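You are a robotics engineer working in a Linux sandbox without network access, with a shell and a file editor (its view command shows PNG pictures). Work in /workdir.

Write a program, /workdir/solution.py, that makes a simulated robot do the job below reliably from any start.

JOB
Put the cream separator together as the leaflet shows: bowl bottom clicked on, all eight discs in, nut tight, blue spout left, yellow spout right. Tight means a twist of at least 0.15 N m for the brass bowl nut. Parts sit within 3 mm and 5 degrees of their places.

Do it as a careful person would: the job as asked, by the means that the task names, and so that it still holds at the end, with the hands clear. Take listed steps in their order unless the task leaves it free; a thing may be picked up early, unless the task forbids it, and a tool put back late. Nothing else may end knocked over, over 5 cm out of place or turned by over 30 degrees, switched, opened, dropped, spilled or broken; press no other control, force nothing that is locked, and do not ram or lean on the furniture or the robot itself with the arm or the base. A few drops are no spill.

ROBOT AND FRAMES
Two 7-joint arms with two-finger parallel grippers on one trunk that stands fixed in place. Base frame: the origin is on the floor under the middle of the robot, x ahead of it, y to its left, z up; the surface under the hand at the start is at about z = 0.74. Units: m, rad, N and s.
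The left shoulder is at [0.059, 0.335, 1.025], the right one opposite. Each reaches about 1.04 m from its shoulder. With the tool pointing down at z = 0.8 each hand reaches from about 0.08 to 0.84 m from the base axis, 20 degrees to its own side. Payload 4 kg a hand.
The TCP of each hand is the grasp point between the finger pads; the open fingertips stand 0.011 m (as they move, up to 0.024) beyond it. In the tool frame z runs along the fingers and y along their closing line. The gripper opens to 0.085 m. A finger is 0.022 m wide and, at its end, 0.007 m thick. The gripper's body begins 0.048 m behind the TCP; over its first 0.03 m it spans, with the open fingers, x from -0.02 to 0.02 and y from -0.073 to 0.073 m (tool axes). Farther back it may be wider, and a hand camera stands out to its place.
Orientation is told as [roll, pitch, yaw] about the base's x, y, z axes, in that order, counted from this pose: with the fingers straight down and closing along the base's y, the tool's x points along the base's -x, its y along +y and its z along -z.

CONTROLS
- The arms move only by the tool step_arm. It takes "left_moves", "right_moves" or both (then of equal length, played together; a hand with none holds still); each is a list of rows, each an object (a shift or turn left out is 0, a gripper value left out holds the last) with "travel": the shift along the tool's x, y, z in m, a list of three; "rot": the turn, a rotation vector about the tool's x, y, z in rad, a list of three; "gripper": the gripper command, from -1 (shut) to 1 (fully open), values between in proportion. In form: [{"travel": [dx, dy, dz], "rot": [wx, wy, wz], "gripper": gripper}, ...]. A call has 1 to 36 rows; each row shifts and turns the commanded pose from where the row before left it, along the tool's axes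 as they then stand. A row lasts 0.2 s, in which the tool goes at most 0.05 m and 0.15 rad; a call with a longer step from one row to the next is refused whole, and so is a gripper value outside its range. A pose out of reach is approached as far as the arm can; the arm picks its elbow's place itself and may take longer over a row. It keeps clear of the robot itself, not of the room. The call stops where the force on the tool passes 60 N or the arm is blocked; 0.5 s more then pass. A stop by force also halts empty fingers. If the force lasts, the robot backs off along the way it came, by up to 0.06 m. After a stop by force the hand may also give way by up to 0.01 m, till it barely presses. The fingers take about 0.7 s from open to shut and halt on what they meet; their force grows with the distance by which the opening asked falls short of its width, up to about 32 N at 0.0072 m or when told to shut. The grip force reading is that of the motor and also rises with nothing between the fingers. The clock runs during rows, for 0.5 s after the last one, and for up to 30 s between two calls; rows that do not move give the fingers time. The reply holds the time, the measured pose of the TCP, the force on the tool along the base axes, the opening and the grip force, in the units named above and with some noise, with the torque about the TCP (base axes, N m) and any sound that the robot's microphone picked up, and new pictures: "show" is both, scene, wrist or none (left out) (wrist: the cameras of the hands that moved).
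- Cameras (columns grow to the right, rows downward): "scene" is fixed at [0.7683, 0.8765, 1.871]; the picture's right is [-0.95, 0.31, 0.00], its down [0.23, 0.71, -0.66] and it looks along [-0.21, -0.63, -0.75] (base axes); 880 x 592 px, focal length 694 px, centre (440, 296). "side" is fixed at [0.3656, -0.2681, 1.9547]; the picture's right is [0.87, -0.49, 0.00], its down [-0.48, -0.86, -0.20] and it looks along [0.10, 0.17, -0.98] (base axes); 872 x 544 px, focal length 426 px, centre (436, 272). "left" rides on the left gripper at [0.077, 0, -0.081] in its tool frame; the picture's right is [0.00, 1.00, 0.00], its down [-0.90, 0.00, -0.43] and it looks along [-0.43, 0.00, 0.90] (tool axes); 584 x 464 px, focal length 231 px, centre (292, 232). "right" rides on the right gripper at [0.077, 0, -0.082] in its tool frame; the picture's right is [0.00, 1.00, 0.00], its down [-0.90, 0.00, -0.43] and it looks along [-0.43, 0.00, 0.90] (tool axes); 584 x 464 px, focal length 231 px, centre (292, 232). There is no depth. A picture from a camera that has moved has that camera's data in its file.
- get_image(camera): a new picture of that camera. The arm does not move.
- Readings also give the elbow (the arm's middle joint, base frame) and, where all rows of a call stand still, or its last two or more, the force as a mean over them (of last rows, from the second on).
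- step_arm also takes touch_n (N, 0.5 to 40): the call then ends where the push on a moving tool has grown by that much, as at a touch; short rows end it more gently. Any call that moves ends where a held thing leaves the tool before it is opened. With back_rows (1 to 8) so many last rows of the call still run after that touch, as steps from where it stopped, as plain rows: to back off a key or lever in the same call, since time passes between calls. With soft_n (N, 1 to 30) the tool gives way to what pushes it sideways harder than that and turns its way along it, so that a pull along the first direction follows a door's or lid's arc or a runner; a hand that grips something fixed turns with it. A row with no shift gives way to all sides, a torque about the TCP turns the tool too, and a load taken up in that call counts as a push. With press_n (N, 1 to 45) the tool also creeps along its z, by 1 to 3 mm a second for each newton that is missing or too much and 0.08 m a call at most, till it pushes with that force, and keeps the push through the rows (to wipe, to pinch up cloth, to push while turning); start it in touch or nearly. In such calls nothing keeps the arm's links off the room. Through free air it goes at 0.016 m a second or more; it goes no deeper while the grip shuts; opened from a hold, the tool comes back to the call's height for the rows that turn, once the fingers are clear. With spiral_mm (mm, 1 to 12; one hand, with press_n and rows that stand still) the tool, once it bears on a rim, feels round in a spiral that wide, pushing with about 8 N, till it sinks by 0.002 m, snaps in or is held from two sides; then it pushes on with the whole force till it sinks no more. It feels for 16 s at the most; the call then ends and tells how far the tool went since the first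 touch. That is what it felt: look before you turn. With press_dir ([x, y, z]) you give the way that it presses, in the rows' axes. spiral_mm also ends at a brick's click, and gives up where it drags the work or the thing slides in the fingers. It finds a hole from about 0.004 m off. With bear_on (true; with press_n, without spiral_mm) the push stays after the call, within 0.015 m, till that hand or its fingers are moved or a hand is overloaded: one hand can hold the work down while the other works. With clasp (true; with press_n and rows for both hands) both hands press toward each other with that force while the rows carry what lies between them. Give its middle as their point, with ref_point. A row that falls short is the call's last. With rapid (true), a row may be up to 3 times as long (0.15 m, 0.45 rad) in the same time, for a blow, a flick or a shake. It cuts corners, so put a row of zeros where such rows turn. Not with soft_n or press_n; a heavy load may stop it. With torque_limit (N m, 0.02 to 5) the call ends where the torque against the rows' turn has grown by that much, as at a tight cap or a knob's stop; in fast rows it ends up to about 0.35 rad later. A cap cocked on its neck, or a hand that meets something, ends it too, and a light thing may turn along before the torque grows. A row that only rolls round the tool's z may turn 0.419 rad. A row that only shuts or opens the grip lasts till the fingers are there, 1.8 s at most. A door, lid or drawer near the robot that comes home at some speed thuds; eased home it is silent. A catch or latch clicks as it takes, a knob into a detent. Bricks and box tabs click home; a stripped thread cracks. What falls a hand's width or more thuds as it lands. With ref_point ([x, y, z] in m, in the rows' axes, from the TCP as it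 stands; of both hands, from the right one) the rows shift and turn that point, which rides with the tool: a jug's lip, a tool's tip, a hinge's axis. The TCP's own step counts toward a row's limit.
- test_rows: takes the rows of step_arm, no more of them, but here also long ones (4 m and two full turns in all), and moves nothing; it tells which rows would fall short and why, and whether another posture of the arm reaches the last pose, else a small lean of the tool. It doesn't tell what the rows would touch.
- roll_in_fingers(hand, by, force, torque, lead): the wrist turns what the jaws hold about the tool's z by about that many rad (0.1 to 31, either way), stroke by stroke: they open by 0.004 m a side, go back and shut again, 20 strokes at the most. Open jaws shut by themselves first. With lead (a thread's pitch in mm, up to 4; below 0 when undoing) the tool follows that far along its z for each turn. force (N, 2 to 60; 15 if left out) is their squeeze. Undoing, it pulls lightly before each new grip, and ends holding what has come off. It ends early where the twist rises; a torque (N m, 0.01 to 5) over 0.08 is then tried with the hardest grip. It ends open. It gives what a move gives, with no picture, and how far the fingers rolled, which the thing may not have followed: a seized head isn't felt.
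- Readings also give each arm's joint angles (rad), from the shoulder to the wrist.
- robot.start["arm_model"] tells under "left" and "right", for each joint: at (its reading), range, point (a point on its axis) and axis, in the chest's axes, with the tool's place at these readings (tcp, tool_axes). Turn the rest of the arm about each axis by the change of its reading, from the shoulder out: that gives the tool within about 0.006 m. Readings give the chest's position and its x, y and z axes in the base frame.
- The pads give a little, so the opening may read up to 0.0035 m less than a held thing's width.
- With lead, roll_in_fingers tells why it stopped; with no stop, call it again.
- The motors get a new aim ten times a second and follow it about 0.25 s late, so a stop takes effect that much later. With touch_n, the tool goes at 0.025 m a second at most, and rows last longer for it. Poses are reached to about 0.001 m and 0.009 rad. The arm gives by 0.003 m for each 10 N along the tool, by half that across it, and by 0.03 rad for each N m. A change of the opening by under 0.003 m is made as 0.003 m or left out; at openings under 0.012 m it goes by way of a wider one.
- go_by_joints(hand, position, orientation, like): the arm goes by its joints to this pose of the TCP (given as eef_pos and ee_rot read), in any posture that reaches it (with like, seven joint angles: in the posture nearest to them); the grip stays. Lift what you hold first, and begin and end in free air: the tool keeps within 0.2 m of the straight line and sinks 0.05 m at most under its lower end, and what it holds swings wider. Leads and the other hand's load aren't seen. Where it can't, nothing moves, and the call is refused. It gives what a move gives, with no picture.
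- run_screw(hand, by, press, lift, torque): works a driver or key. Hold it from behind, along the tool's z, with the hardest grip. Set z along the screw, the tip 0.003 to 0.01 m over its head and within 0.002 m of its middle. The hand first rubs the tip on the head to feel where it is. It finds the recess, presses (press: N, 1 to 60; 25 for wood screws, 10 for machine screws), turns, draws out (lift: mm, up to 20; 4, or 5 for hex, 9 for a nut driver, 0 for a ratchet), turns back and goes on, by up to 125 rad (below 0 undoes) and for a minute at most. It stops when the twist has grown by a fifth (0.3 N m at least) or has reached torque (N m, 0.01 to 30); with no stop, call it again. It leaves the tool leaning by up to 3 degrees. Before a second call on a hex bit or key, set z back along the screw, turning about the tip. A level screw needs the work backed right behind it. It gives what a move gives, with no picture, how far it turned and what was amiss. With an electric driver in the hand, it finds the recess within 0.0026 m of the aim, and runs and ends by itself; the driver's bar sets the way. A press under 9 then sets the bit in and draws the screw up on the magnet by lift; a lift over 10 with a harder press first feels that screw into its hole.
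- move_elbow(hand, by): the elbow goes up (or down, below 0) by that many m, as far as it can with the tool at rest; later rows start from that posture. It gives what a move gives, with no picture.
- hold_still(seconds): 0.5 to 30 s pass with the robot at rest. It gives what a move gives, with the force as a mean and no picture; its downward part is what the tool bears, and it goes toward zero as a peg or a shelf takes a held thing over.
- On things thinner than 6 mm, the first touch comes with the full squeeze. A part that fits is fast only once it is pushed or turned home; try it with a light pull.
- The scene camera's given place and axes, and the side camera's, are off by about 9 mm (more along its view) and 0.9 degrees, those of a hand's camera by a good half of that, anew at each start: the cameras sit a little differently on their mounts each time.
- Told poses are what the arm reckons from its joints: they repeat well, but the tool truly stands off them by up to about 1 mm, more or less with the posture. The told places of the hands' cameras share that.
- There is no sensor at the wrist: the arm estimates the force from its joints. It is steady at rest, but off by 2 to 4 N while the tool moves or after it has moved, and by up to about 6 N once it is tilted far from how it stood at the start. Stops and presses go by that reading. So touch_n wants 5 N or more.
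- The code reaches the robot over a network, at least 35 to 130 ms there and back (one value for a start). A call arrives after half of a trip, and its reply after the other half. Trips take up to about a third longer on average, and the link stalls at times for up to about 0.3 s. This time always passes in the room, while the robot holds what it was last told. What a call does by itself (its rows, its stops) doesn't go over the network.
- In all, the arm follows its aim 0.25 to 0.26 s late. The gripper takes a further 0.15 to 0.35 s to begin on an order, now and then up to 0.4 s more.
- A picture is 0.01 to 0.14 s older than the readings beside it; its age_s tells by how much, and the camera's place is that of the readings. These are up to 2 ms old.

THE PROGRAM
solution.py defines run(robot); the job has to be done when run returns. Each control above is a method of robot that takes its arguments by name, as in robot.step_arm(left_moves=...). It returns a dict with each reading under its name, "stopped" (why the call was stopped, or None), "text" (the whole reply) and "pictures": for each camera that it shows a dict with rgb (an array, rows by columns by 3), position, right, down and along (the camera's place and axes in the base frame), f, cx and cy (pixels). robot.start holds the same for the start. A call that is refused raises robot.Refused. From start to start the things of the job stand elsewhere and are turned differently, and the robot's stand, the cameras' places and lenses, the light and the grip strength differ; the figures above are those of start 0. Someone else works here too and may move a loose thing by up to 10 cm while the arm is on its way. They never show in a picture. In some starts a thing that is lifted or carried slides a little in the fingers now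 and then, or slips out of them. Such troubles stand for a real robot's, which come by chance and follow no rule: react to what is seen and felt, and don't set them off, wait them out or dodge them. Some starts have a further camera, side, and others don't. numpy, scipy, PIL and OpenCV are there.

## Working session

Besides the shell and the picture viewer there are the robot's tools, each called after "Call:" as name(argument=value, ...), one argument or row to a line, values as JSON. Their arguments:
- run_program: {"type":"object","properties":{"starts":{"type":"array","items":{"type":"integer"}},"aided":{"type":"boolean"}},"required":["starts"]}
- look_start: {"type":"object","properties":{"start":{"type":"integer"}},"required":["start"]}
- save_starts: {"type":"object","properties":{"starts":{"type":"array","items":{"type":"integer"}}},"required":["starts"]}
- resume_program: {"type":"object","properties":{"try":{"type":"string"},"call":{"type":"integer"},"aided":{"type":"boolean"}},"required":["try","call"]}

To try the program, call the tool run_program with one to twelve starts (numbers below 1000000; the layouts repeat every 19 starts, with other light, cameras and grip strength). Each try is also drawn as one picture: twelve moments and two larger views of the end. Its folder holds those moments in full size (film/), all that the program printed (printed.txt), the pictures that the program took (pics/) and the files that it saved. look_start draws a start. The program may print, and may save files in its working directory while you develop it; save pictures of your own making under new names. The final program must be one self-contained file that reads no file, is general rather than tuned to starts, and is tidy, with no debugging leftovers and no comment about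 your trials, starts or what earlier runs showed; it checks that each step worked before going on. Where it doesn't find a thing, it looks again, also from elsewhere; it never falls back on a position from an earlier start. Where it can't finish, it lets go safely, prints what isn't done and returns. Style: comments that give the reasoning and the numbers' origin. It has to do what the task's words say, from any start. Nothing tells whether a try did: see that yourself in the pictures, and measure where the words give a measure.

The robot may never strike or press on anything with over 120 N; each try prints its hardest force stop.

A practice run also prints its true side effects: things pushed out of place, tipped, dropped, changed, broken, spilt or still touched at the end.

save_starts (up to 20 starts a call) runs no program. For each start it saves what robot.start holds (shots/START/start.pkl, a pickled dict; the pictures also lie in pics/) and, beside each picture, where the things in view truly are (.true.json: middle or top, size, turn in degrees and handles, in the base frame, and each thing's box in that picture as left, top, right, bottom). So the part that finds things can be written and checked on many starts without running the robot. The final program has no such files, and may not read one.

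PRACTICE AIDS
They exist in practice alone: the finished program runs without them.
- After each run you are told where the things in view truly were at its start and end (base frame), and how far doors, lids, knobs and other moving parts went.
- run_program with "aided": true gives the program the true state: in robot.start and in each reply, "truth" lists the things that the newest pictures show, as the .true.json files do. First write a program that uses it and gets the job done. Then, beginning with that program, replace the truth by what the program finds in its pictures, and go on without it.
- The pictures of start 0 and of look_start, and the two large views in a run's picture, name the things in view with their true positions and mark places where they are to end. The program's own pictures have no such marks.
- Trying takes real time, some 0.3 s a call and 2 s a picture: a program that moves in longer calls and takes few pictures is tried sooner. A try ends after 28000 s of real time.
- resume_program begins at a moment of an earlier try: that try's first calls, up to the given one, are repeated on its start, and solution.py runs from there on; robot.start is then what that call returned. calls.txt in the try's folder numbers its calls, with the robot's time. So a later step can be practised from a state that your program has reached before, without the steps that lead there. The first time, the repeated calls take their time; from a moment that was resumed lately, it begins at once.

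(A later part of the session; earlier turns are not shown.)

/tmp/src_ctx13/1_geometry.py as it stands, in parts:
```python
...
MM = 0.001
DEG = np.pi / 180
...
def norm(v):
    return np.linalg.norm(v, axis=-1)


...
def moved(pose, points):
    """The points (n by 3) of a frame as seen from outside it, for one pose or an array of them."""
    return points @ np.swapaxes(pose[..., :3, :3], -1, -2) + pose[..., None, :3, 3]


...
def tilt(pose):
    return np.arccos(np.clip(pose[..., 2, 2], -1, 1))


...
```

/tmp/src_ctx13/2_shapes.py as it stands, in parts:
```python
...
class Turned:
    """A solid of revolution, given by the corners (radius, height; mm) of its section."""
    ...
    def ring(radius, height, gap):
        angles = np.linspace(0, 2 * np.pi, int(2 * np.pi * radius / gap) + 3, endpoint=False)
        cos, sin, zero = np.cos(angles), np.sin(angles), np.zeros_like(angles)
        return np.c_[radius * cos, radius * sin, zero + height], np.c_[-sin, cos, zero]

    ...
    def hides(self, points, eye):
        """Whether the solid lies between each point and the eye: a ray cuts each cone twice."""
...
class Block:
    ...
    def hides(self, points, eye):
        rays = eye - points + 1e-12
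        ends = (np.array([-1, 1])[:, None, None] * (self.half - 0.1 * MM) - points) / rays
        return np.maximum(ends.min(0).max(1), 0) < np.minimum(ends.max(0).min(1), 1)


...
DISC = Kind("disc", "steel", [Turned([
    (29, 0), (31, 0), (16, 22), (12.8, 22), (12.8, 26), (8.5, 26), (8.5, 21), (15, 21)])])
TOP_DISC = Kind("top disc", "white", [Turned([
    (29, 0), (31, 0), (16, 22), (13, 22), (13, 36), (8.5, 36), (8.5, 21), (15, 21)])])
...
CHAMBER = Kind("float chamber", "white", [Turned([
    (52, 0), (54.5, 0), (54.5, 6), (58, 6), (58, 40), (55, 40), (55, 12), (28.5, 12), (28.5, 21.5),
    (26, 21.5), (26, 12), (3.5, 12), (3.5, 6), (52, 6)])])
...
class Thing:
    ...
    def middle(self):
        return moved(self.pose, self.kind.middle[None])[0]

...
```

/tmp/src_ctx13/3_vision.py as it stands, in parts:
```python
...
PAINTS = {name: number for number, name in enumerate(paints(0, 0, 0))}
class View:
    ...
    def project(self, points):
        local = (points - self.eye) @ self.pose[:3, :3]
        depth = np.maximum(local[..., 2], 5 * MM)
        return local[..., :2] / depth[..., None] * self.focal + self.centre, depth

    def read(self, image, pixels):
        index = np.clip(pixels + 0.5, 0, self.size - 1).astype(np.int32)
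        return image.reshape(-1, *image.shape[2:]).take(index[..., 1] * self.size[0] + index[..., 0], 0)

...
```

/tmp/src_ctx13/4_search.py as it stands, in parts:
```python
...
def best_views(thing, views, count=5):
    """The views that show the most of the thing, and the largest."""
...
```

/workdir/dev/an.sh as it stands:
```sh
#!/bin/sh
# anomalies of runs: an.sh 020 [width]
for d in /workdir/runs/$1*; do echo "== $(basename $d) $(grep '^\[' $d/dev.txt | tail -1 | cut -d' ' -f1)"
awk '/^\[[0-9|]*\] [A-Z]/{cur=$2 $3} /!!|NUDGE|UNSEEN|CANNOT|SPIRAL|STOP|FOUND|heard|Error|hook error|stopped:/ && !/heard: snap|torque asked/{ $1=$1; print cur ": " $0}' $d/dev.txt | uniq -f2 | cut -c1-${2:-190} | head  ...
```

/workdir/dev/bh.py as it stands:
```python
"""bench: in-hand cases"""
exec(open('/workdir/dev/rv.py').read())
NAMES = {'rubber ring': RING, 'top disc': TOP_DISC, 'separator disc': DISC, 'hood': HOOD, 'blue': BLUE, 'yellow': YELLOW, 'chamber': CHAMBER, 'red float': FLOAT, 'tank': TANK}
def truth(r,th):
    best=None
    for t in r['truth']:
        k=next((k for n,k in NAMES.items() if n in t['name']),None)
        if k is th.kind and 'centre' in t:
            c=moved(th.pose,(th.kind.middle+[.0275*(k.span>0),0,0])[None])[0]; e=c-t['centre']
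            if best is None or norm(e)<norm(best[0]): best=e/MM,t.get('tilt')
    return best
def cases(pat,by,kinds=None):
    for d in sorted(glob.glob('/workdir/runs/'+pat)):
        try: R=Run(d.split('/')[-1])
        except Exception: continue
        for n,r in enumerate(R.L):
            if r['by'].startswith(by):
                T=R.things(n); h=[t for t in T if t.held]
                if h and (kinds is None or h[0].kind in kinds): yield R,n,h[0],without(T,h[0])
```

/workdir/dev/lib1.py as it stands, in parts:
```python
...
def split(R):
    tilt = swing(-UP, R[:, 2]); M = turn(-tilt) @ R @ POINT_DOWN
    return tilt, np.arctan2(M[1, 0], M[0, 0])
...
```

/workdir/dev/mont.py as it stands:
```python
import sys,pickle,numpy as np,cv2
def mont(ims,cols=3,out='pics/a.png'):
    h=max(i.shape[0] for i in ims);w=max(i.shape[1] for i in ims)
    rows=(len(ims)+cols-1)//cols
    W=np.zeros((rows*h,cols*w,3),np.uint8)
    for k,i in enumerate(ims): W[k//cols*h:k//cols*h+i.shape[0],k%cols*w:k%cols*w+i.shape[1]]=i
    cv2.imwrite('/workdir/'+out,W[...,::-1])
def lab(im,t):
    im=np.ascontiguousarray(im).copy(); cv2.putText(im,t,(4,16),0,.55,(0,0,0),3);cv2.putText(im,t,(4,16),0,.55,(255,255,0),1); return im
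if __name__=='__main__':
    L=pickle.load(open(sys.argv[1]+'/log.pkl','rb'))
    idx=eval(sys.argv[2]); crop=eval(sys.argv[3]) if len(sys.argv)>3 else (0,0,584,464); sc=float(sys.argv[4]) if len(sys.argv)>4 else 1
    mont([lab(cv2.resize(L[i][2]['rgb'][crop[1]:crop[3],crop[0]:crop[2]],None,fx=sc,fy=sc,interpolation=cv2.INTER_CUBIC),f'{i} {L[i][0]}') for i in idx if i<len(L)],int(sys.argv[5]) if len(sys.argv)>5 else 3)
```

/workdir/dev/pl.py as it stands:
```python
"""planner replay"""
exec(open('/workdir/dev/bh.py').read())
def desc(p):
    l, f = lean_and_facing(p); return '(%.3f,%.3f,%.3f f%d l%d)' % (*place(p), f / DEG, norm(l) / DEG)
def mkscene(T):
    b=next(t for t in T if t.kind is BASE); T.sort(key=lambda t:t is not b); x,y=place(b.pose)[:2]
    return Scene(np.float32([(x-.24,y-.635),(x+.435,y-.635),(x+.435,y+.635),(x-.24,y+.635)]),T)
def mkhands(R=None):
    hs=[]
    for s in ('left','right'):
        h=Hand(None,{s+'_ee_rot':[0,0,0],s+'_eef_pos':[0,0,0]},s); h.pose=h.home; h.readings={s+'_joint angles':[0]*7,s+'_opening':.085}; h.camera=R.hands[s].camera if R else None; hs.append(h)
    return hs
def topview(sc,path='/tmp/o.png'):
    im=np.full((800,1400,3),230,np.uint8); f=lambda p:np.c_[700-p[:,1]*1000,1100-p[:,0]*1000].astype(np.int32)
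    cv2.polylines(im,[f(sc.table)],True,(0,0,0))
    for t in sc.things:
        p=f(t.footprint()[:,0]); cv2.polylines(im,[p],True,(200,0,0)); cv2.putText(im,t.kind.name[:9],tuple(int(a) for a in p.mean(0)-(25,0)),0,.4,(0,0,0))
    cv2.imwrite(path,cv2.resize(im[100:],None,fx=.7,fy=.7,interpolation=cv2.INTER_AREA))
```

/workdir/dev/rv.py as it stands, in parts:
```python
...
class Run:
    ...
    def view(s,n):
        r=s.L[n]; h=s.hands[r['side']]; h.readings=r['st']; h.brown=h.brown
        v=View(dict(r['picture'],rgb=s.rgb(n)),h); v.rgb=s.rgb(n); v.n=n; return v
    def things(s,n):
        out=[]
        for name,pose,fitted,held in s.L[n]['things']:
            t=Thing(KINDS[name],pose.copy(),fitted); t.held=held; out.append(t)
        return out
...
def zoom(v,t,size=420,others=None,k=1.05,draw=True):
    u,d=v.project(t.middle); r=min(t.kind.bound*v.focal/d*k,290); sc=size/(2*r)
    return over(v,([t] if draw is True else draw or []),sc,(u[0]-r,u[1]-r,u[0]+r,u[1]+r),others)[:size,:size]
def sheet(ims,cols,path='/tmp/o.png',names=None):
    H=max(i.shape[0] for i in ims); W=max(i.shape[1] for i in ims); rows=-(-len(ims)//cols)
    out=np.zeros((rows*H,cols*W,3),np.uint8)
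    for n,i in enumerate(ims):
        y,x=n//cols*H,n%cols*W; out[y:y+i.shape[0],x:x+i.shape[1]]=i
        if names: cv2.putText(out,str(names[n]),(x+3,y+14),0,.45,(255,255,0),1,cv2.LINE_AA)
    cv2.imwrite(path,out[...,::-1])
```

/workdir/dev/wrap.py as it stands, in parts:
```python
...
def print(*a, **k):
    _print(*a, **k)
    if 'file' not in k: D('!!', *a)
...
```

```bash
cd /workdir; head -75 runs/039_start153/dev.txt | cut -c1-190 | grep -v "lower\|host"
```

```text
[64|174] survey [(array([ 1.8, -0.2, -1.1]), array([0.7, 3.1, 0.7])), (array([-2.1,  1.7,  4.1]), array([ 2.9, -1.4,  1.7]))] missing [] propped ['leaflet'] base [ 586.9 -130.2  740. ] n 23
[64|211] BOWL BOTTOM right c0.8 (0.687,0.010,0.779 f148 l24) (0.574,-0.123,0.862 f-30 l89)  seat
[91|224]   inspect v14 0.62 no truth 
[104|254]   fingers 0.43 v16 no truth op 15.6 chg [-0.1  0.2 -0.4] 0.3
[104|257]   held right c0.3 (0.687,0.009,0.814 f147 l24) (0.574,-0.123,0.862 f-29 l89)  seat
[104|257]   NOLOW
[112|282]   fingers 0.53 v17 no truth op 15.6 chg [-0.  -0.1  0.2] 0.4
[121|303]   fingers 0.59 v18 no truth op 15.6 chg [-0.1  0.1  0.2] 0.1
[130|320]   check1 0.59 v19 off [-0.8  0.4  0.4] axis [-0.8  0.4] tilt 0.3  seat no truth
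[136|330]   check2 0.64 v20 off [-0.1 -0.2  0.2] axis [-0.1 -0.2] tilt 0.1  seat no truth
[148|355]      ['heard: snap']
[151|361]   click
[151|363] RUBBER RING right c0.7 (0.537,0.343,0.766 f45 l45) (0.596,-0.165,0.846 f29 l45)  seat
[160|382]   inspect v22 0.88 err [-0.7 -0.5  0.5] tilt 0.0/0 
[175|415]   fingers 0.81 v24 err [-1.4 -0.5  0.2] tilt 0.5/0 op 4.0 chg [0.2 0.4 0.7] 0.9
[175|416]   held right c0.7 (0.537,0.342,0.801 f45 l44) (0.577,-0.165,0.846 f0 l44)  seat
[182|433]   fingers 0.79 v25 err [-1.4  0.3  0.3] tilt 0.3/0 op 4.0 chg [-0.2  0.1 -0.1] 0.6
[193|464]   fingers 0.75 v26 err [-0.8 -0.1  0.3] tilt 0.5/0 op 4.0 chg [-0.  -0.1 -0.3] 0.5
[199|485]   fingers 0.71 v27 err [-1.3 -0.8 -0.4] tilt 0.8/1 op 4.0 chg [-1.   0.6  0.4] 1.2
[205|503]   check1 0.86 v28 off [-0.2  0.1  0.9] axis [-0.2  0.1] tilt 0.5  seat err [-1.1 -0.6  0.5] tilt 0.0/0
[210|511]   check2 0.91 v29 off [-0.1  0.1  1. ] axis [-0.1  0.1] tilt 0.1  seat err [-1.1 -0.6  0.5] tilt 0.0/0
[247|571]   SWEPT err [-1.1 -0.6  0.5] tilt 0.0/0
[248|575]   check1 0.85 v30 off [-0.3  0.6  1.1] axis [-0.3  0.6] tilt 0.5  seat err [-1.1 -0.6  0.5] tilt 0.0/0
[253|587]   check2 0.88 v31 off [0.7 0.8 0.1] axis [0.7 0.8] tilt 0.8  seat err [-1.1 -0.6  0.5] tilt 0.0/0
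[253|588] DISC right c0.2 (0.509,-0.015,0.785 f15 l0) (0.587,-0.131,0.872 f0 l0)  seat
[256|593]   inspect v32 0.66 err [-0.7 -0.1  0. ] tilt 0.0/0 
[272|635]   fingers 0.65 v34 err [-0.5  0.  -0.2] tilt 0.8/0 op 24.0 chg [-0.4  0.3  0.1] 0.5
[272|637]   held right c0.3 (0.509,-0.015,0.819 f14 l0) (0.587,-0.130,0.872 f14 l0)  seat
[276|652]   fingers 0.73 v35 err [-0.4  0.4  0.3] tilt 0.5/1 op 24.0 chg [0.  0.  0.1] 0.5
[286|705]   fingers 0.60 v36 err [ 0.2 -0.1  0.4] tilt 0.2/1 op 24.0 chg [ 0.1 -0.1 -0.1] 0.4
[292|722]   check1 0.66 v37 off [ 0.1  0.3 -0.1] axis [0.1 0.3] tilt 0.7  seat err [-0.9 -0.3 -0. ] tilt 0.0/0
[296|732]   check2 0.76 v38 off [-0.3 -0.2  0.1] axis [-0.3 -0.2] tilt 0.4  seat err [-0.7  0.1 -0. ] tilt 0.0/0
[296|732]   HANG False err [-0.7  0.1 -0. ] tilt 0.0/0
[322|812]   STIR True err [-0.7  0.1 -0. ] tilt 0.0/0
[324|819]   check1 0.62 v39 off [-0.5 -0.9 -0.4] axis [-0.5 -0.9] tilt 0.9  seat err [ 1.8  2.5 -0. ] tilt 0.0/0
[328|828]   check2 0.68 v40 off [-0.2 -0.8  0.3] axis [-0.2 -0.8] tilt 0.6  seat err [1.1 2.3 0. ] tilt 0.0/0
[328|828]   HANG False err [1.1 2.3 0. ] tilt 0.0/0
[333|838] DISC right c0.2 (0.389,-0.071,0.785 f15 l0) (0.588,-0.129,0.872 f0 l0)  seat
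[336|847]   inspect v41 0.63 err [-0.5 -0.5  0. ] tilt 0.0/0 
[350|885]   fingers 0.66 v43 err [-0.4  0.1 -0.1] tilt 0.5/0 op 25.2 chg [0.2 0.3 0. ] 0.6
[350|887]   held right c0.3 (0.389,-0.071,0.820 f15 l0) (0.588,-0.128,0.872 f14 l0)  seat
[356|906]   fingers 0.63 v44 err [-0.8  0.   0.4] tilt 1.5/1 op 25.2 chg [0.1 0.1 0.2] 1.5
[366|956]   fingers 0.60 v45 err [-0.4  0.3 -0.3] tilt 0.5/1 op 24.4 chg [ 1.  -0.1  0.1] 0.4
[372|972]   check1 0.73 v46 off [-0.7 -0.   0.1] axis [-0.7 -0. ] tilt 0.7  seat err [0.4 0.3 0. ] tilt 0.0/0
[376|982]   check2 0.80 v47 off [-0.8  0.  -0.1] axis [-0.8  0. ] tilt 0.5  seat err [0.4 0.3 0. ] tilt 0.0/0
[376|984] DISC right c0.2 (0.416,0.018,0.785 f45 l0) (0.587,-0.131,0.874 f0 l0)  seat
[381|996]   inspect v48 0.68 err [-0.6 -0.3 -0. ] tilt 0.0/0 
[392|1030]   fingers 0.73 v50 err [-0.4  0.4  0.4] tilt 1.2/0 op 25.2 chg [-0.7  0.3 -0.1] 1.2
[392|1032]   held right c0.2 (0.416,0.018,0.819 f45 l0) (0.587,-0.131,0.874 f44 l1)  seat
[398|1053]   fingers 0.66 v51 err [-0.5  0.1  0.4] tilt 0.1/1 op 24.0 chg [0.1 0.1 0.1] 0.3
[407|1103]   fingers 0.59 v52 err [ 0.1 -0.1  0.5] tilt 0.3/1 op 24.0 chg [ 0.1 -0.1  0. ] 0.2
[413|1125]   check1 0.69 v53 off [-0.4  0.   1.1] axis [-0.4  0. ] tilt 0.3  seat err [ 0.4 -0.2  0. ] tilt 0.0/0
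[417|1136]   check2 0.75 v54 off [-0.8 -0.5  0.5] axis [-0.8 -0.5] tilt 0.1  seat err [ 0.4 -0.2  0. ] tilt 0.0/0
[417|1138] DISC right c0.2 (0.513,0.096,0.785 f15 l0) (0.587,-0.130,0.880 f0 l0)  seat
[421|1146]   inspect v55 0.68 err [-0.4 -0.9  0. ] tilt 0.0/0 
[433|1182]   fingers 0.64 v57 err [-0.6  0.  -0.5] tilt 0.7/0 op 24.4 chg [1.3 0.4 0.5] 0.7
[433|1184]   held right c0.2 (0.513,0.095,0.820 f14 l0) (0.586,-0.130,0.880 f15 l0)  seat
[438|1206]   fingers 0.63 v58 err [ 0.  -0.1 -0.5] tilt 1.3/1 op 24.4 chg [0. 0. 0.] 1.5
```

```bash
cd /workdir; dev/an.sh 039_start154 200 30; grep -n "HANG\|STIR\|SWEPT" runs/039_start154/dev.txt | cut -c1-160; for s in 146 147 148 149 150 152 155 156 157; do dev/an.sh 039_start$s 170 8; done; cat dev/off.py | head -30
```

```text
== 039_start154 [1759|6157]
BOWLBOTTOM: [103|253] !! bowl bottom: no clear way for the right hand
BOWLBOTTOM: [103|270] BOWL BOTTOM right c6.8 (0.725,-0.020,0.779 f-96 l14) (0.599,-0.380,0.780 f0 l1) STOP tilt 109>109>109
BOWLBOTTOM: [130|337] held right c2.6 (0.725,-0.020,0.815 f-96 l14) (0.598,-0.380,0.780 f0 l0) STOP tilt 109>109>109
HOODleft: [960|3042] SPIRAL [-1.5 -0.2 86.4]
HOODleft: [966|3153] SPIRAL [-0.2 -0.2 79.6] stopped in row 2 (left hand): it sank and bears again, or is held from
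HOODleft: [966|3156] !! hood: the hood isn't seen to have reached its seat
NUTleft: [990|3338] NUT left c1.6 (0.805,0.009,0.767 f-30 l29) (0.475,0.085,0.767 f-45 l29) STOP tilt 0>0>0
NUTleft: [1004|3370] held left c1.6 (0.805,0.010,0.802 f-29 l29) (0.475,0.085,0.767 f-45 l30) STOP tilt 0>0>0
FLOATright: [1227|4830] FLOAT right c1.1 (0.684,-0.194,0.778 f0 l0) (0.480,0.080,0.778 f45 l0) STOP tilt 0>0>0
FLOATright: [1242|4855] held right c1.1 (0.685,-0.193,0.813 f0 l0) (0.480,0.080,0.778 f44 l0) STOP tilt 0>0>0
PLUGright: [1753|6149] !! The separator is put together. The seat of the disc may be amiss.
39:[311|736]   SWEPT err [ 0.5  0.1 -3.5] tilt 0.0/5
54:[364|883]   HANG False err [ 0.6 -0.2 -0. ] tilt 0.0/0
55:[390|966]   STIR True err [ 0.6 -0.2 -0. ] tilt 0.0/0
60:[395|981]   HANG low side 30 err [ 0.4  0.2 -0. ] tilt 0.0/0
61:[418|1059]   STIR True err [ 0.4  0.2 -0. ] tilt 0.0/0
66:[423|1073]   HANG low side 30 err [-1.1  0.2 -0. ] tilt 0.0/1
68:[470|1175]   SWEPT err [-1.1  0.2 -0. ] tilt 0.0/1
70:[504|1276]   STIR True err [-1.1  0.2 -0. ] tilt 0.0/1
75:[509|1290]   HANG low side 90 err [-1.2  0.  -0. ] tilt 0.0/0
76:[542|1358]   SWEPT err [-1.2  0.  -0. ] tilt 0.0/0
77:[567|1436]   STIR True err [-1.2  0.  -0. ] tilt 0.0/0
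82:[572|1452]   HANG low side 59 err [ 0.1  0.2 -0. ] tilt 0.0/0
== 039_start146 [1484|5185]
TOPDISC: [695|2127] !! top disc: stopped in row 5 (left hand): the held thing left the tool; the commanded pose is now the measured one
TOPDISC: [707|2160] FOUND [('top disc', array([643.4, 160.3, 758. ]), 0, False)]
HOODleft: [774|2370] !! hood: stopped in row 8 (left hand): the held thing left the tool; the commanded pose is now the measured one
HOODleft: [786|2401] FOUND [('hood', array([659.7, 25.5, 775.5]), 118, False)]
HOODright: [796|2422] HOOD right c3.0 (0.652,0.028,0.782 f-27 l15) (0.500,0.230,0.779 f89 l19) STOP tilt 117>90>90
HOODright: [819|2487] held right c3.0 (0.652,0.028,0.817 f-27 l15) (0.619,0.173,0.777 f89 l25) STOP tilt 122>90>90
FLOATCHAMBER: [1219|4629] !! float chamber: stopped in row 4 (right hand): the held thing left the tool; the commanded pose is now the measured one
FLOATCHAMBER: [1230|4651] FOUND [('float chamber', array([ 738.1, -154.1, 760. ]), 0, False)]
== 039_start147 [1274|5055]
DISCright: [367|919] !! disc: the disc has been moved
DISCright: [380|947] FOUND [('disc', array([529.1, 4.6, 753. ]), 0, False)]
DISCleft: [643|2211] SPIRAL [ 0.3 -0.5 155.5]
DISCleft: [643|2211] !! disc: the disc stays 36 mm too high
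HOODright: [752|2782] SPIRAL [-0.7 -1. 80. ] stopped in row 2 (right hand): it sank and bears again, or is held fro
PLUGright: [1264|5041] !! The separator is put together.
== 039_start148 [1256|4712]
PLUGleft: [941|3877] PLUG left c1.4 (0.519,-0.106,0.828 f-105 l0) (0.380,0.120,0.828 f-59 l0) STOP tilt 0>0>0
PLUGleft: [968|3930] held left c1.0 (0.519,-0.106,0.863 f-104 l0) (0.379,0.120,0.828 f-60 l0) STOP tilt 0>0>0
PLUGright: [1246|4699] !! The separator is put together.
== 039_start149 [1232|4764]
PLUGleft: [915|3911] PLUG left c1.0 (0.582,0.030,0.828 f-15 l0) (0.420,0.060,0.828 f-59 l0) STOP tilt 0>0>0
PLUGleft: [934|3962] held left c1.0 (0.581,0.030,0.863 f-14 l0) (0.420,0.060,0.828 f-15 l0) STOP tilt 0>0>0
PLUGright: [1222|4751] !! The separator is put together.
== 039_start150 [1308|4868]
BLUESPOUT: [942|3967] CANNOT right (0.538,0.029,1.032 f70 l0) (0.538,0.029,1.032 f70 l0) right hand would fall short: row 13, 14, 15 (row 13: joint 1 at its end (1 is at 
BLUESPOUT: [942|3969] CANNOT right (0.538,0.029,1.032 f70 l0) (0.538,0.029,1.032 f70 l0) right hand would fall short: row 13, 14, 15 (row 13: joint 1 at its end (1 is at 
PLUGleft: [1298|4856] !! The separator is put together.
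== 039_start152 [1320|4812]
DISCleft: [665|1972] SPIRAL [ -0.3 0.5 118.7] stopped in row 2 (left hand): it sank and bears again, or is held from
FLOATright: [956|3852] FLOAT right c1.3 (0.760,-0.120,0.780 f45 l15) (0.480,0.020,0.780 f45 l14) STOP tilt 0>0>0
FLOATright: [972|3892] held right c1.3 (0.761,-0.120,0.815 f44 l14) (0.479,0.019,0.780 f44 l14) STOP tilt 0>0>0
PLUGright: [1310|4800] !! The separator is put together.
== 039_start155 [1178|4474]
PLUGright: [1168|4458] !! The separator is put together.
== 039_start156 [1266|4687]
RUBBERRING: [158|405] !! rubber ring: stopped in row 24 (left hand): the held thing left the tool; the commanded pose is now the measured one
RUBBERRING: [171|428] FOUND [('rubber ring', array([615.7, 71.9, 742.5]), 0, False)]
PLUGright: [950|3787] PLUG right c1.4 (0.610,0.004,0.828 f45 l0) (0.360,0.100,0.828 f45 l0) STOP tilt 0>0>0
PLUGright: [973|3848] held right c1.0 (0.610,0.004,0.863 f44 l0) (0.360,0.100,0.828 f44 l0) STOP tilt 0>0>0
PLUGright: [1257|4674] !! The separator is put together.
== 039_start157 [1293|4910]
: [108|261] FOUND [('bowl bottom', array([686.9, -23.4, 764.4]), 109, False)]
DISCright: [598|1781] SPIRAL [ 0.2 -0.5 107.3] stopped in row 2 (right hand): it sank and bears again, or is held fro
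DISCleft: [684|2131] !! disc: the disc isn't seen to have reached its seat
PLUGright: [1283|4898] !! The separator is put together.
"""true offsets of the upper parts from the bowl's axis: off.py run..."""
exec(open('/workdir/dev/pl.py').read())
NM={'blue':BLUE,'yellow':YELLOW,'chamber':CHAMBER,'red float':FLOAT,'tank':TANK,'plug':PLUG,'hood':HOOD}
def tr_xy(r,kind):
    for t in r['truth']:
        k=next((k for n,k in NM.items() if n in t['name']),None)
        if k is kind and 'centre' in t:
            c=np.array(t['centre'][:2])
            if kind.span:
                a=t['yaw']*DEG+(np.pi if kind is BLUE else 0); c=c-.0275*np.array([np.cos(a),np.sin(a)])
            return c
def true_axis(R):
    b=next(place(t[1])[:2] for r in R.L for t in r['things'] if t[0]=='base')
    S={(t['name'],round(t['centre'][2],3)):t['centre'][:2] for r in R.L if any(x[0]=='hood' and x[2] for x in r['things']) or sum(x[2] for x in r['things'])>11 for t in r['truth'] if 'centre' in t and any(k in t['name'] for k in ('disc','ring','hood')) and norm(b-t['centre'][:2])<.005 and t['centre'][2]<.89}
    return np.mean(list(S.values()),0),len(S),np.std(list(S.values()),0)
if __name__=='__main__':
  for g in sys.argv[1:]:
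    for d in sorted(glob.glob('/workdir/runs/'+g)):
        try: R=Run(d.split('/')[-1]); ax,n,sd=true_axis(R)
        except Exception as e: continue
        if not n: continue
        s=''
        for k in (BLUE,YELLOW,CHAMBER,FLOAT,TANK,PLUG):
            seen=[tr_xy(r,k) for r in R.L if tr_xy(r,k) is not None and any(x[0]==k.name and x[2] for x in r['things'])]
            if seen: s+=' %s %s>%s'%(k.name[-7:].split()[0][:4],(seen[0]-ax)*1000,(seen[-1]-ax)*1000)
        print(d.split('/')[-1][4:],s.replace('  ',' '))
```

```bash
cd /workdir; sed -n 76,100p runs/039_start153/dev.txt | cut -c1-190 | grep -v "host"; cat > dev/t81.py <<'E'
exec(open('/workdir/dev/rv.py').read())
R=Run('039*153')
for t in R.things(14):
    print(t.kind.name,(t.middle*1000).round(),round(tilt(t.pose)/DEG))
E
python3 dev/t81.py
```

```text
[447|1257]   lower  [ 0.3  0.2 94.3] [-1.7 -2.1  3.5]
[447|1259]   fingers 0.67 v59 err [0.1 0.4 0.2] tilt 0.5/1 op 24.0 chg [ 0.2 -0.1 -0.1] 0.4
[452|1276]   check1 0.61 v60 off [0.3 0.6 0.6] axis [0.3 0.6] tilt 0.2  seat err [-0.4 -0.3  0. ] tilt 0.0/0
[456|1287]   check2 0.77 v61 off [-0.2  0.6  0.4] axis [-0.2  0.6] tilt 0.4  seat err [-0.4 -0.3  0. ] tilt 0.0/0
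[456|1288] DISC right c0.6 (0.630,0.121,0.785 f45 l9) (0.584,-0.130,0.886 f0 l9)  seat
[460|1297]   inspect v62 0.76 err [127.9 -58.3   0. ] tilt 0.0/0 
[476|1339]   fingers 0.51 v64 err [127.7 -58.   34.1] tilt 0.4/0 op 26.0 chg [ 0.7  0.2 -0.1] 0.5
[476|1340]   held right c0.5 (0.630,0.120,0.820 f45 l8) (0.585,-0.133,0.886 f45 l8)  seat
[481|1362]   fingers 0.53 v65 err [-1.1  0.5 93.3] tilt 0.5/0 op 26.0 chg [ 0.1  0.  -0.2] 0.3
[489|1398]   lower TOUCH [  0.5  -0.1 102.1] [ 0.1 -1.3  1.1]
[489|1400]   fingers 0.59 v66 err [-0.7  0.3  6.8] tilt 0.7/0 op 26.0 chg [0.1 0.  0.1] 0.7
[495|1418]   check1 0.73 v67 off [-0.3  0.2  1.2] axis [-0.3  0.2] tilt 0.8  seat err [-0.6 -0.   6. ] tilt 0.0/0
[498|1427]   check2 0.76 v68 off [ 0.  -0.3  0.5] axis [ 0.  -0.3] tilt 0.7  seat err [-0.6 -0.   6. ] tilt 0.0/0
[498|1429] DISC right c0.3 (0.505,0.181,0.785 f45 l0) (0.587,-0.130,0.892 f0 l0)  seat
[502|1437]   inspect v69 0.69 err [-0.4 -0.4  0. ] tilt 0.0/0 
[516|1475]   fingers 0.74 v71 err [ 0.1 -0.1  0.4] tilt 1.0/1 op 26.0 chg [0.2 0.4 0.1] 0.9
[516|1477]   held right c0.2 (0.504,0.181,0.819 f45 l0) (0.587,-0.130,0.892 f44 l0)  seat
[522|1499]   fingers 0.72 v72 err [-0.9 -0.4  0.2] tilt 0.3/1 op 26.0 chg [-0.1  0.  -0. ] 0.3
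[530|1537]   lower TOUCH [  0.4  -0.6 117.3] [ 0.3 -1.3  2.8]
[532|1562]   lower TOUCH [  0.6  -0.5 117.3] [-0.6 -1.3  2.2]
[539|1632]   SPIRAL [  0.9  -0.5 117.4] stopped in row 2 (right hand): it sank and bears again, or is held fro
[539|1632] !! disc: the disc stays 10 mm too high
nut [594.  10. 745.] 0
wooden stand [ 437. -150.  753.] 0
disc [509. -15. 753.] 0
rubber ring [520. 374. 742.] 0
disc [416.  18. 753.] 0
disc [513.  96. 753.] 0
disc [505. 181. 753.] 0
disc [390. 144. 753.] 0
wooden rest [592. 245. 745.] 0
disc [389. -71. 753.] 0
disc [503. 263. 753.] 0
float chamber [ 730. -245.  760.] 0
float [ 577. -320.  750.] 0
disc [633. 123. 753.] 0
yellow spout [ 435. -558.  756.] 0
leaflet [791. 227. 867.] 2
base [ 587. -130.  788.] 0
plug [ 500. -195.  780.] 0
tank [ 702. -471.  773.] 0
blue spout [ 440. -396.  786.] 0
hood [703. 245. 784.] 0
top disc [398. 256. 758.] 0
bowl bottom [692.  11. 764.] 109
```

```bash
cd /workdir; cat > dev/t81.py <<'E'
exec(open('/workdir/dev/rv.py').read())
R=Run('039*153')
T=R.things(14); V=[R.view(n) for n in range(14)]
a=[t for t in T if t.kind is TOP_DISC][0]; b=[t for t in T if t.kind is DISC and t.middle[0]>.6][0]
ims=[];names=[]
for t in (a,b):
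    for v in best_views(t,V,4): ims.append(zoom(v,t,250,k=1.5,draw=False)); names.append('v%d %s'%(v.n,t.kind.name))
for n in (55,62,64,69):
    v=R.view(n); TT=R.things(n)
    t=min([t for t in TT if t.kind is DISC and not t.fitted],key=lambda t:norm(v.project(t.middle)[0]-(292,260))) 
    ims.append(zoom(v,t,250,k=1.5,draw=False)); names.append('v%d'%n)
sheet(ims,4,names=names)
E
python3 dev/t81.py; ls runs | awk -F_ '{print $1}' | uniq -c | tail -22 | tr '\n' ' '
```

```text
      1 018       6 019       6 020       3 021       8 022       2 023      12 024      10 025       1 026       1 027      10 028      10 029      12 030       1 031       1 032       1 033      12 034       1 035       6 036       1 037       1 038      12 039 
```

View /tmp/o.png

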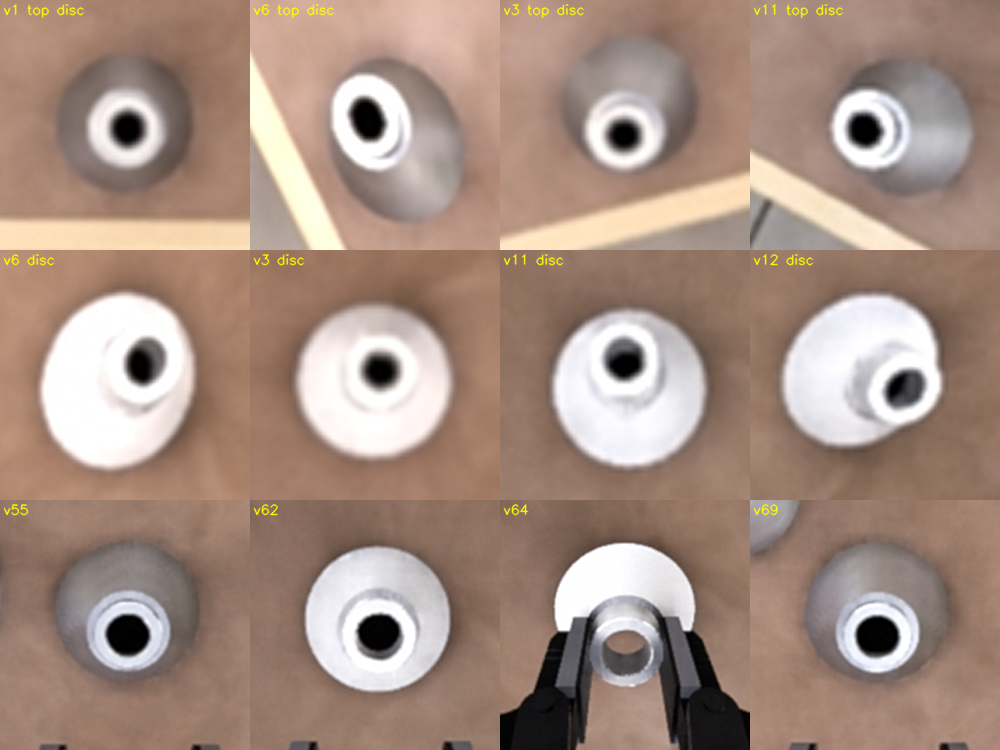

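```bash
cd /workdir; cat > dev/t82.py <<'E'
exec(open('/workdir/dev/rv.py').read())
def white(thing,views):
    cone=moved(thing.pose,Turned.ring(24*MM,10.5*MM,5*MM)[0]); out=[]
    for v in views:
        px=v.project(cone)[0]; keep=v.read(v.free,px)&~thing.hides(cone,v.eye)
        out+=list(v.read(v.paints,px[keep])[:,PAINTS['white']])
    return np.mean(out)/255
for d in sorted(glob.glob('/workdir/runs/'+sys.argv[1])):
    try:
        R=Run(d.split('/')[-1]); T=R.things(14); V=[R.view(n) for n in range(14)]
        if len(T)<15: continue
    except Exception as e: continue
    tr=[t['centre'] for r in R.L[:14] for t in r['truth'] if 'top disc' in t['name']]
    if not tr: continue
    W=[(white(t,best_views(t,V)),norm(t.middle-tr[0])<.02,t.kind is TOP_DISC) for t in T if t.kind in (DISC,TOP_DISC)]
    print(d.split('/')[-1],'top',['%.2f'%w for w,a,b in W if a],'discs max %.2f med %.2f'%(max(w for w,a,b in W if not a),np.median([w for w,a,b in W if not a])),'WRONG'*any(a!=b for w,a,b in W),flush=True)
E
(timeout 280 python3 dev/t82.py '03[49]*' > /tmp/a.txt &  timeout 280 python3 dev/t82.py '0[23][089]*' > /tmp/b.txt; wait); cat /tmp/a.txt; grep -v "^039" /tmp/b.txt
```

```text
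034_start119 top ['0.99'] discs max 0.19 med 0.15 
034_start120 top ['0.96'] discs max 0.17 med 0.03 
034_start121 top ['1.00'] discs max 0.17 med 0.10 
034_start122 top ['0.99'] discs max 0.24 med 0.14 
034_start123 top ['0.99'] discs max 0.21 med 0.12 
034_start124 top ['0.97'] discs max 0.18 med 0.09 
034_start126 top ['1.00'] discs max 0.26 med 0.22 
034_start129 top ['0.99'] discs max 0.09 med 0.03 
034_start130 top ['0.99'] discs max 0.13 med 0.06 
034_start133 top ['0.99'] discs max 0.13 med 0.03 
034_start135 top ['0.98'] discs max 0.14 med 0.07 
034_start136 top ['0.99'] discs max 0.27 med 0.21 
039_start146 top ['0.99'] discs max 0.24 med 0.18 
039_start147 top ['0.99'] discs max 0.18 med 0.13 
039_start148 top ['0.98'] discs max 0.06 med 0.02 
039_start149 top ['0.99'] discs max 0.15 med 0.08 
039_start150 top ['0.99'] discs max 0.14 med 0.10 
039_start151 top ['0.98'] discs max 0.14 med 0.08 
039_start152 top ['0.99'] discs max 0.23 med 0.14 
039_start153 top ['0.98'] discs max 0.11 med 0.03 WRONG
039_start154 top ['0.99'] discs max 0.08 med 0.03 
039_start155 top ['0.99'] discs max 0.17 med 0.12 
039_start156 top ['1.00'] discs max 0.12 med 0.08 
039_start157 top ['0.98'] discs max 0.09 med 0.06 
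020_start33 top ['0.96'] discs max 0.26 med 0.13 
020_start34 top ['0.99'] discs max 0.24 med 0.19 
020_start35 top ['0.98'] discs max 0.17 med 0.08 
020_start36 top ['0.97'] discs max 0.09 med 0.07 
020_start37 top ['0.99'] discs max 0.17 med 0.12 
020_start38 top ['0.96'] discs max 0.03 med 0.01 
028_start79 top ['0.98'] discs max 0.07 med 0.05 
028_start80 top ['0.99'] discs max 0.11 med 0.07 
028_start81 top ['1.00'] discs max 0.07 med 0.05 
028_start82 top ['0.99'] discs max 0.25 med 0.08 
028_start85 top ['0.99'] discs max 0.13 med 0.06 
028_start86 top ['0.99'] discs max 0.11 med 0.08 
028_start87 top ['0.96'] discs max 0.15 med 0.08 
028_start88 top ['1.00'] discs max 0.23 med 0.16 
028_start91 top ['1.00'] discs max 0.16 med 0.10 
028_start94 top ['0.97'] discs max 0.16 med 0.10 
029_start100 top ['0.99'] discs max 0.10 med 0.08 
029_start101 top ['1.00'] discs max 0.30 med 0.12 
029_start102 top ['0.99'] discs max 0.25 med 0.17 
029_start103 top ['0.99'] discs max 0.14 med 0.10 
029_start104 top ['0.98'] discs max 0.21 med 0.10 
029_start95 top ['0.82'] discs max 0.09 med 0.05 
029_start96 top ['0.98'] discs max 0.12 med 0.04 WRONG
029_start97 top ['0.99'] discs max 0.20 med 0.10 
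029_start98 top ['0.95'] discs max 0.16 med 0.11 
029_start99 top ['1.00'] discs max 0.15 med 0.10 
030_start105 top ['0.99'] discs max 0.17 med 0.07 
030_start106 top ['0.97'] discs max 0.24 med 0.18 
030_start107 top ['1.00'] discs max 0.15 med 0.08 
030_start108 top ['0.99'] discs max 0.20 med 0.14 
030_start109 top ['0.99'] discs max 0.13 med 0.03 
030_start110 top ['0.99'] discs max 0.27 med 0.14 
030_start111 top ['0.99'] discs max 0.12 med 0.06 
030_start112 top ['0.99'] discs max 0.07 med 0.05 
030_start113 top ['0.99'] discs max 0.16 med 0.09 
030_start114 top ['0.86'] discs max 0.17 med 0.10 
030_start115 top ['0.99'] discs max 0.16 med 0.10 
030_start118 top ['1.00'] discs max 0.14 med 0.09 
038_start133 top ['0.87'] discs max 1.00 med nan 
numpy/_core/fromnumeric.py:3860: RuntimeWarning: Mean of empty slice.
  return _methods._mean(a, axis=axis, dtype=dtype,
numpy/_core/_methods.py:144: RuntimeWarning: invalid value encountered in scalar divide
  ret = ret.dtype.type(ret / rcount)
```

```bash
cd /workdir; cat > dev/t83.py <<'E'
exec(open('/workdir/dev/rv.py').read())
R=Run('039*151')
print(len(R.L))
for n in range(165,172): 
    r=R.L[n]; print(n,r['by'],r['side'],np.array(r['picture']['position'])*1000,[ (t['centre'],t.get('tilt'),t.get('yaw')) for t in r['truth'] if 'red float' in t['name']])
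ims=[];names=[]
ch=[t for t in R.things(166) if t.kind is CHAMBER][0]
for n in range(166,len(R.L)):
    v=R.view(n)
    px,d=v.project(ch.middle)
    if v.read(v.free,px[None])[0] and len(ims)<8: ims.append(zoom(v,ch,300,k=1.2,draw=False)); names.append('v%d'%n)
sheet(ims,4,names=names)
E
python3 dev/t83.py; grep -n "left the tool" runs/039_start151/calls.txt | tail -2 | cut -c1-200; tail -n +1 runs/039_start151/calls.txt | sed -n 1,3p | cut -c1-200
```

```text
210
165 take<bring right [ 751.4 -189.8  912.3] [([0.699, -0.191, 0.785], 0, 105.0)]
166 look_at<search right [ 651.9 -120.6 1061.4] [([0.64, 0.015, 0.942], 21, 69.0)]
167 look_at<search left [ 655.6  157.9 1061.7] [([0.64, 0.015, 0.942], 21, 69.0)]
168 look_at<search right [ 779.1 -192.7 1055.6] [([0.64, 0.015, 0.942], 21, 69.0)]
169 look_at<search left [ 777.9  228.1 1055.1] [([0.64, 0.015, 0.942], 21, 69.0)]
170 look_at<search right [ 544.3 -343.2 1064.1] [([0.64, 0.015, 0.942], 21, 69.0)]
171 look_at<search left [ 546.4  381.1 1061.8] [([0.64, 0.015, 0.942], 21, 69.0)]
1 10.1 s go_by_joints
2 16.2 s go_by_joints
3 17.7 s step_arm
```

View /tmp/o.png

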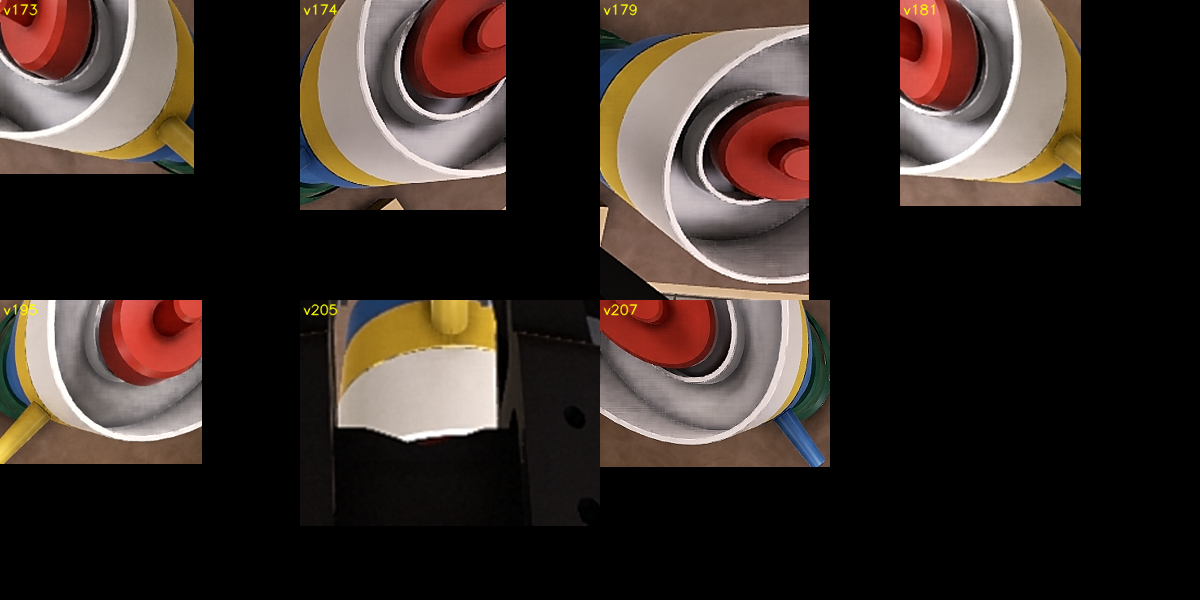

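```bash
cd /workdir; for d in runs/02[4589]_* runs/03[049]_*; do awk -v d=$(basename $d) '/!! .*left the tool/{split($0,a,"!! "); split(a[2],b,":"); w=b[1]; getline n; sub(/^\[[0-9|]*\] */,"",n); print d, w, "|", substr(n,1,90)}' $d/dev.txt; done > /tmp/slips.txt; wc -l /tmp/slips.txt; ls -d runs/02[4589]_* runs/03[049]_* | wc -l; cut -d' ' -f2- /tmp/slips.txt | cut -d'|' -f1 | sort | uniq -c; grep -v FOUND /tmp/slips.txt | cut -c1-130; grep "float |\|plug" /tmp/slips.txt | cut -c1-140
```

```text
51 /tmp/slips.txt
78
      1 blue spout 
      1 bowl bottom 
     25 disc 
      3 float 
      2 float chamber 
      3 hood 
      2 nut 
      3 plug 
      3 rubber ring 
      3 tank 
      2 top disc 
      3 yellow spout 
025_start67 disc | ['heard: thud']
025_start76 disc | ['heard: thud, thud']
028_start79 disc | host 0.71 moved [1.1 0.3] at [639.7  20.9]
028_start82 disc | host 0.78 moved [0.2 0.7] at [487.7 -29.3]
028_start88 disc | UNFOLD left [-0.4  0.   0.2  1.6 -0.   1.5  0.6]
028_start91 disc | host 0.83 moved [ 0. -0.] at [539.  -30.6]
028_start91 disc | check1 0.48 v92 off [-0.5  0.9  0.3] axis [-0.5  0.9] tilt 1.1  seat err [ 4.9  4.1 17. ] 
028_start94 disc | host 0.79 moved [-0.3 -0.4] at [638.  19.]
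029_start95 disc | ['stopped in row 4 (left hand): the arm was blocked; the commanded pose is now the measure
030_start109 disc | check1 0.74 v69 off [-0.   0.3 -3. ] axis [-0.   0.3] tilt 0.6  seat err [ 0.6 -1.   6. ] 
030_start115 disc | check1 0.58 v91 off [ 0.9  1.2 -1.6] axis [0.9 1.2] tilt 0.6  seat err [-0.4 -0.6  6. ] ti
034_start133 disc | ['heard: thud']
025_start72 plug | FOUND [('plug', array([ 478.8, -207.8,  749. ]), 85, False)]
025_start74 float | FOUND [('float', array([ 593.8, -108.5,  750.5]), 180, False)]
030_start108 float | FOUND [('float', array([454.1, 126.7, 750.5]), 0, False)]
030_start108 plug | FOUND [('plug', array([ 620. , -174.7,  780. ]), 0, False)]
030_start111 plug | FOUND [('plug', array([549.9,  48.7, 749. ]), 85, False)]
039_start151 float | FOUND [('hood', array([636.7,  19.4, 864.5]), 0, False)]
```

```bash
cd /workdir; cat dev/states.py dev/x32.py dev/ed.py dev/pl.py; cut -c1-300 dev/x_state.py | head -20; awk '$2>1204 && $2<1222' runs/039_start151/calls.txt
```

```text
"""states.py run:view ... -> dev/x_state.py with restore(job) for whichever moment is resumed"""
exec(open('/workdir/dev/pl.py').read())
import base64
B={}
for a in sys.argv[1:]:
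    run,n=a.split(':'); n=int(n); R=Run(run); r=R.L[n]
    calls=[l.split() for l in open(R.dir+'/calls.txt') if 'get_image' in l]
    B[float(calls[n][1])]=dict(things=r['things'],mounts={s:(h.mount,h.camera) for s,h in R.hands.items()},side=r['side'])
    print(R.dir.split('/')[-1],'call',calls[n][0],calls[n][1],r['by'],r['side'],[t[0] for t in r['things'] if t[2]][-2:],'held',[t[0] for t in r['things'] if t[3]])
open('/workdir/dev/x_state.py','w').write('''
import base64
_BB = pickle.loads(base64.b64decode(%r))
_KINDS = {k.name: k for k in list(globals().values()) if isinstance(k, Kind)}
def restore(job):
    _B = _BB[min(_BB, key=lambda t: abs(t - job.robot.start['t']))]
    T = [Thing(_KINDS[n], p, f) for n, p, f, h in _B['things']]
    b = next(t for t in T if t.kind is BASE); T.sort(key=lambda t: (t is not b, not t.fitted, t.pose[2, 3])); x, y = place(b.pose)[:2]
    job.scene = Scene(np.float32([(x - .24, y - .635), (x + .435, y - .635), (x + .435, y + .635), (x - .24, y + .635)]), T)
    for h in job.hands: h.mount, h.camera = _B['mounts'][h.side]; h.heard = 'snap'
    job.to_do = STEPS[sum(t.fitted for t in T) - 1:]; job.tight = True
    return next(h for h in job.hands if h.side == _B['side'])
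''' % base64.b64encode(pickle.dumps(B)).decode())

def assemble(job):
    if job.robot.start['t'] > 5:
        hand = restore(job); job.tight = False
        for t in job.scene.loose(DISC): t.strayed = True
        D('to do', [s.kind.name for s in job.to_do[:2]])
        D('DONE', job.do(job.to_do[0]))
        return
    job.take_stock(job.survey())
    _fs = Job.find_separator
    Job.find_separator = lambda s, v, k: _fs(s, v, [BASE] if k == [BOTTOM, HOOD, NUT] else k)
    job.to_do = [s for s in STEPS if s.kind in (BLUE, YELLOW, CHAMBER, TANK, PLUG)]
    while job.to_do:
        if not job.do(job.to_do[0]): raise Trouble('no')
        job.to_do.pop(0)
    _fo = Job.farthest_off; n = [0]
    def fo(s, v):
        r = _fo(s, v); n[0] += 1
        return r if n[0] > 1 else unit(r) * max(norm(r), 2 * MM)
    Job.farthest_off = fo
    job.true_up(); D('doubts', job.doubts)
Job.assemble = assemble
def sub(p, pairs):
    p='/workdir/'+p; s=open(p).read()
    for a,b in pairs:
        assert s.count(a)==1,(p,a[:80],s.count(a))
        s=s.replace(a,b)
    open(p,'w').write(s)
"""planner replay"""
exec(open('/workdir/dev/bh.py').read())
def desc(p):
    l, f = lean_and_facing(p); return '(%.3f,%.3f,%.3f f%d l%d)' % (*place(p), f / DEG, norm(l) / DEG)
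def mkscene(T):
    b=next(t for t in T if t.kind is BASE); T.sort(key=lambda t:t is not b); x,y=place(b.pose)[:2]
    return Scene(np.float32([(x-.24,y-.635),(x+.435,y-.635),(x+.435,y+.635),(x-.24,y+.635)]),T)
def mkhands(R=None):
    hs=[]
    for s in ('left','right'):
        h=Hand(None,{s+'_ee_rot':[0,0,0],s+'_eef_pos':[0,0,0]},s); h.pose=h.home; h.readings={s+'_joint angles':[0]*7,s+'_opening':.085}; h.camera=R.hands[s].camera if R else None; hs.append(h)
    return hs
def topview(sc,path='/tmp/o.png'):
    im=np.full((800,1400,3),230,np.uint8); f=lambda p:np.c_[700-p[:,1]*1000,1100-p[:,0]*1000].astype(np.int32)
    cv2.polylines(im,[f(sc.table)],True,(0,0,0))
    for t in sc.things:
        p=f(t.footprint()[:,0]); cv2.polylines(im,[p],True,(200,0,0)); cv2.putText(im,t.kind.name[:9],tuple(int(a) for a in p.mean(0)-(25,0)),0,.4,(0,0,0))
    cv2.imwrite(path,cv2.resize(im[100:],None,fx=.7,fy=.7,interpolation=cv2.INTER_AREA))

import base64
_BB = pickle.loads(base64.b64decode('gASV5BIAAAAAAAB9lEdAhlmZmZmZmn2UKIwGdGhpbmdzlF2UKCiMA251dJSMFm51bXB5Ll9jb3JlLm11bHRpYXJyYXmUjAxfcmVjb25zdHJ1Y3SUk5SMBW51bXB5lIwHbmRhcnJheZSTlEsAhZRDAWKUh5RSlChLAUsESwSGlGgIjAVkdHlwZZSTlIwCZjiUiYiHlFKUKEsDjAE8lE5OTkr/////Sv////9LAHSUYolDgAAAAAAAAPA/QOOR4yprnLuVDBs
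_KINDS = {k.name: k for k in list(globals().values()) if isinstance(k, Kind)}
def restore(job):
    _B = _BB[min(_BB, key=lambda t: abs(t - job.robot.start['t']))]
    T = [Thing(_KINDS[n], p, f) for n, p, f, h in _B['things']]
    b = next(t for t in T if t.kind is BASE); T.sort(key=lambda t: (t is not b, not t.fitted, t.pose[2, 3])); x, y = place(b.pose)[:2]
    job.scene = Scene(np.float32([(x - .24, y - .635), (x + .435, y - .635), (x + .435, y + .635), (x - .24, y + .635)]), T)
    for h in job.hands: h.mount, h.camera = _B['mounts'][h.side]; h.heard = 'snap'
    job.to_do = STEPS[sum(t.fitted for t in T) - 1:]; job.tight = True
    return next(h for h in job.hands if h.side == _B['side'])
764 1204.5 s step_arm
765 1205.8 s step_arm
766 1205.9 s get_image
767 1206.3 s test_rows
768 1208.4 s test_rows
769 1212.8 s step_arm
770 1214.3 s hold_still
771 1215.5 s step_arm
772 1219.2 s step_arm
773 1219.6 s test_rows
```

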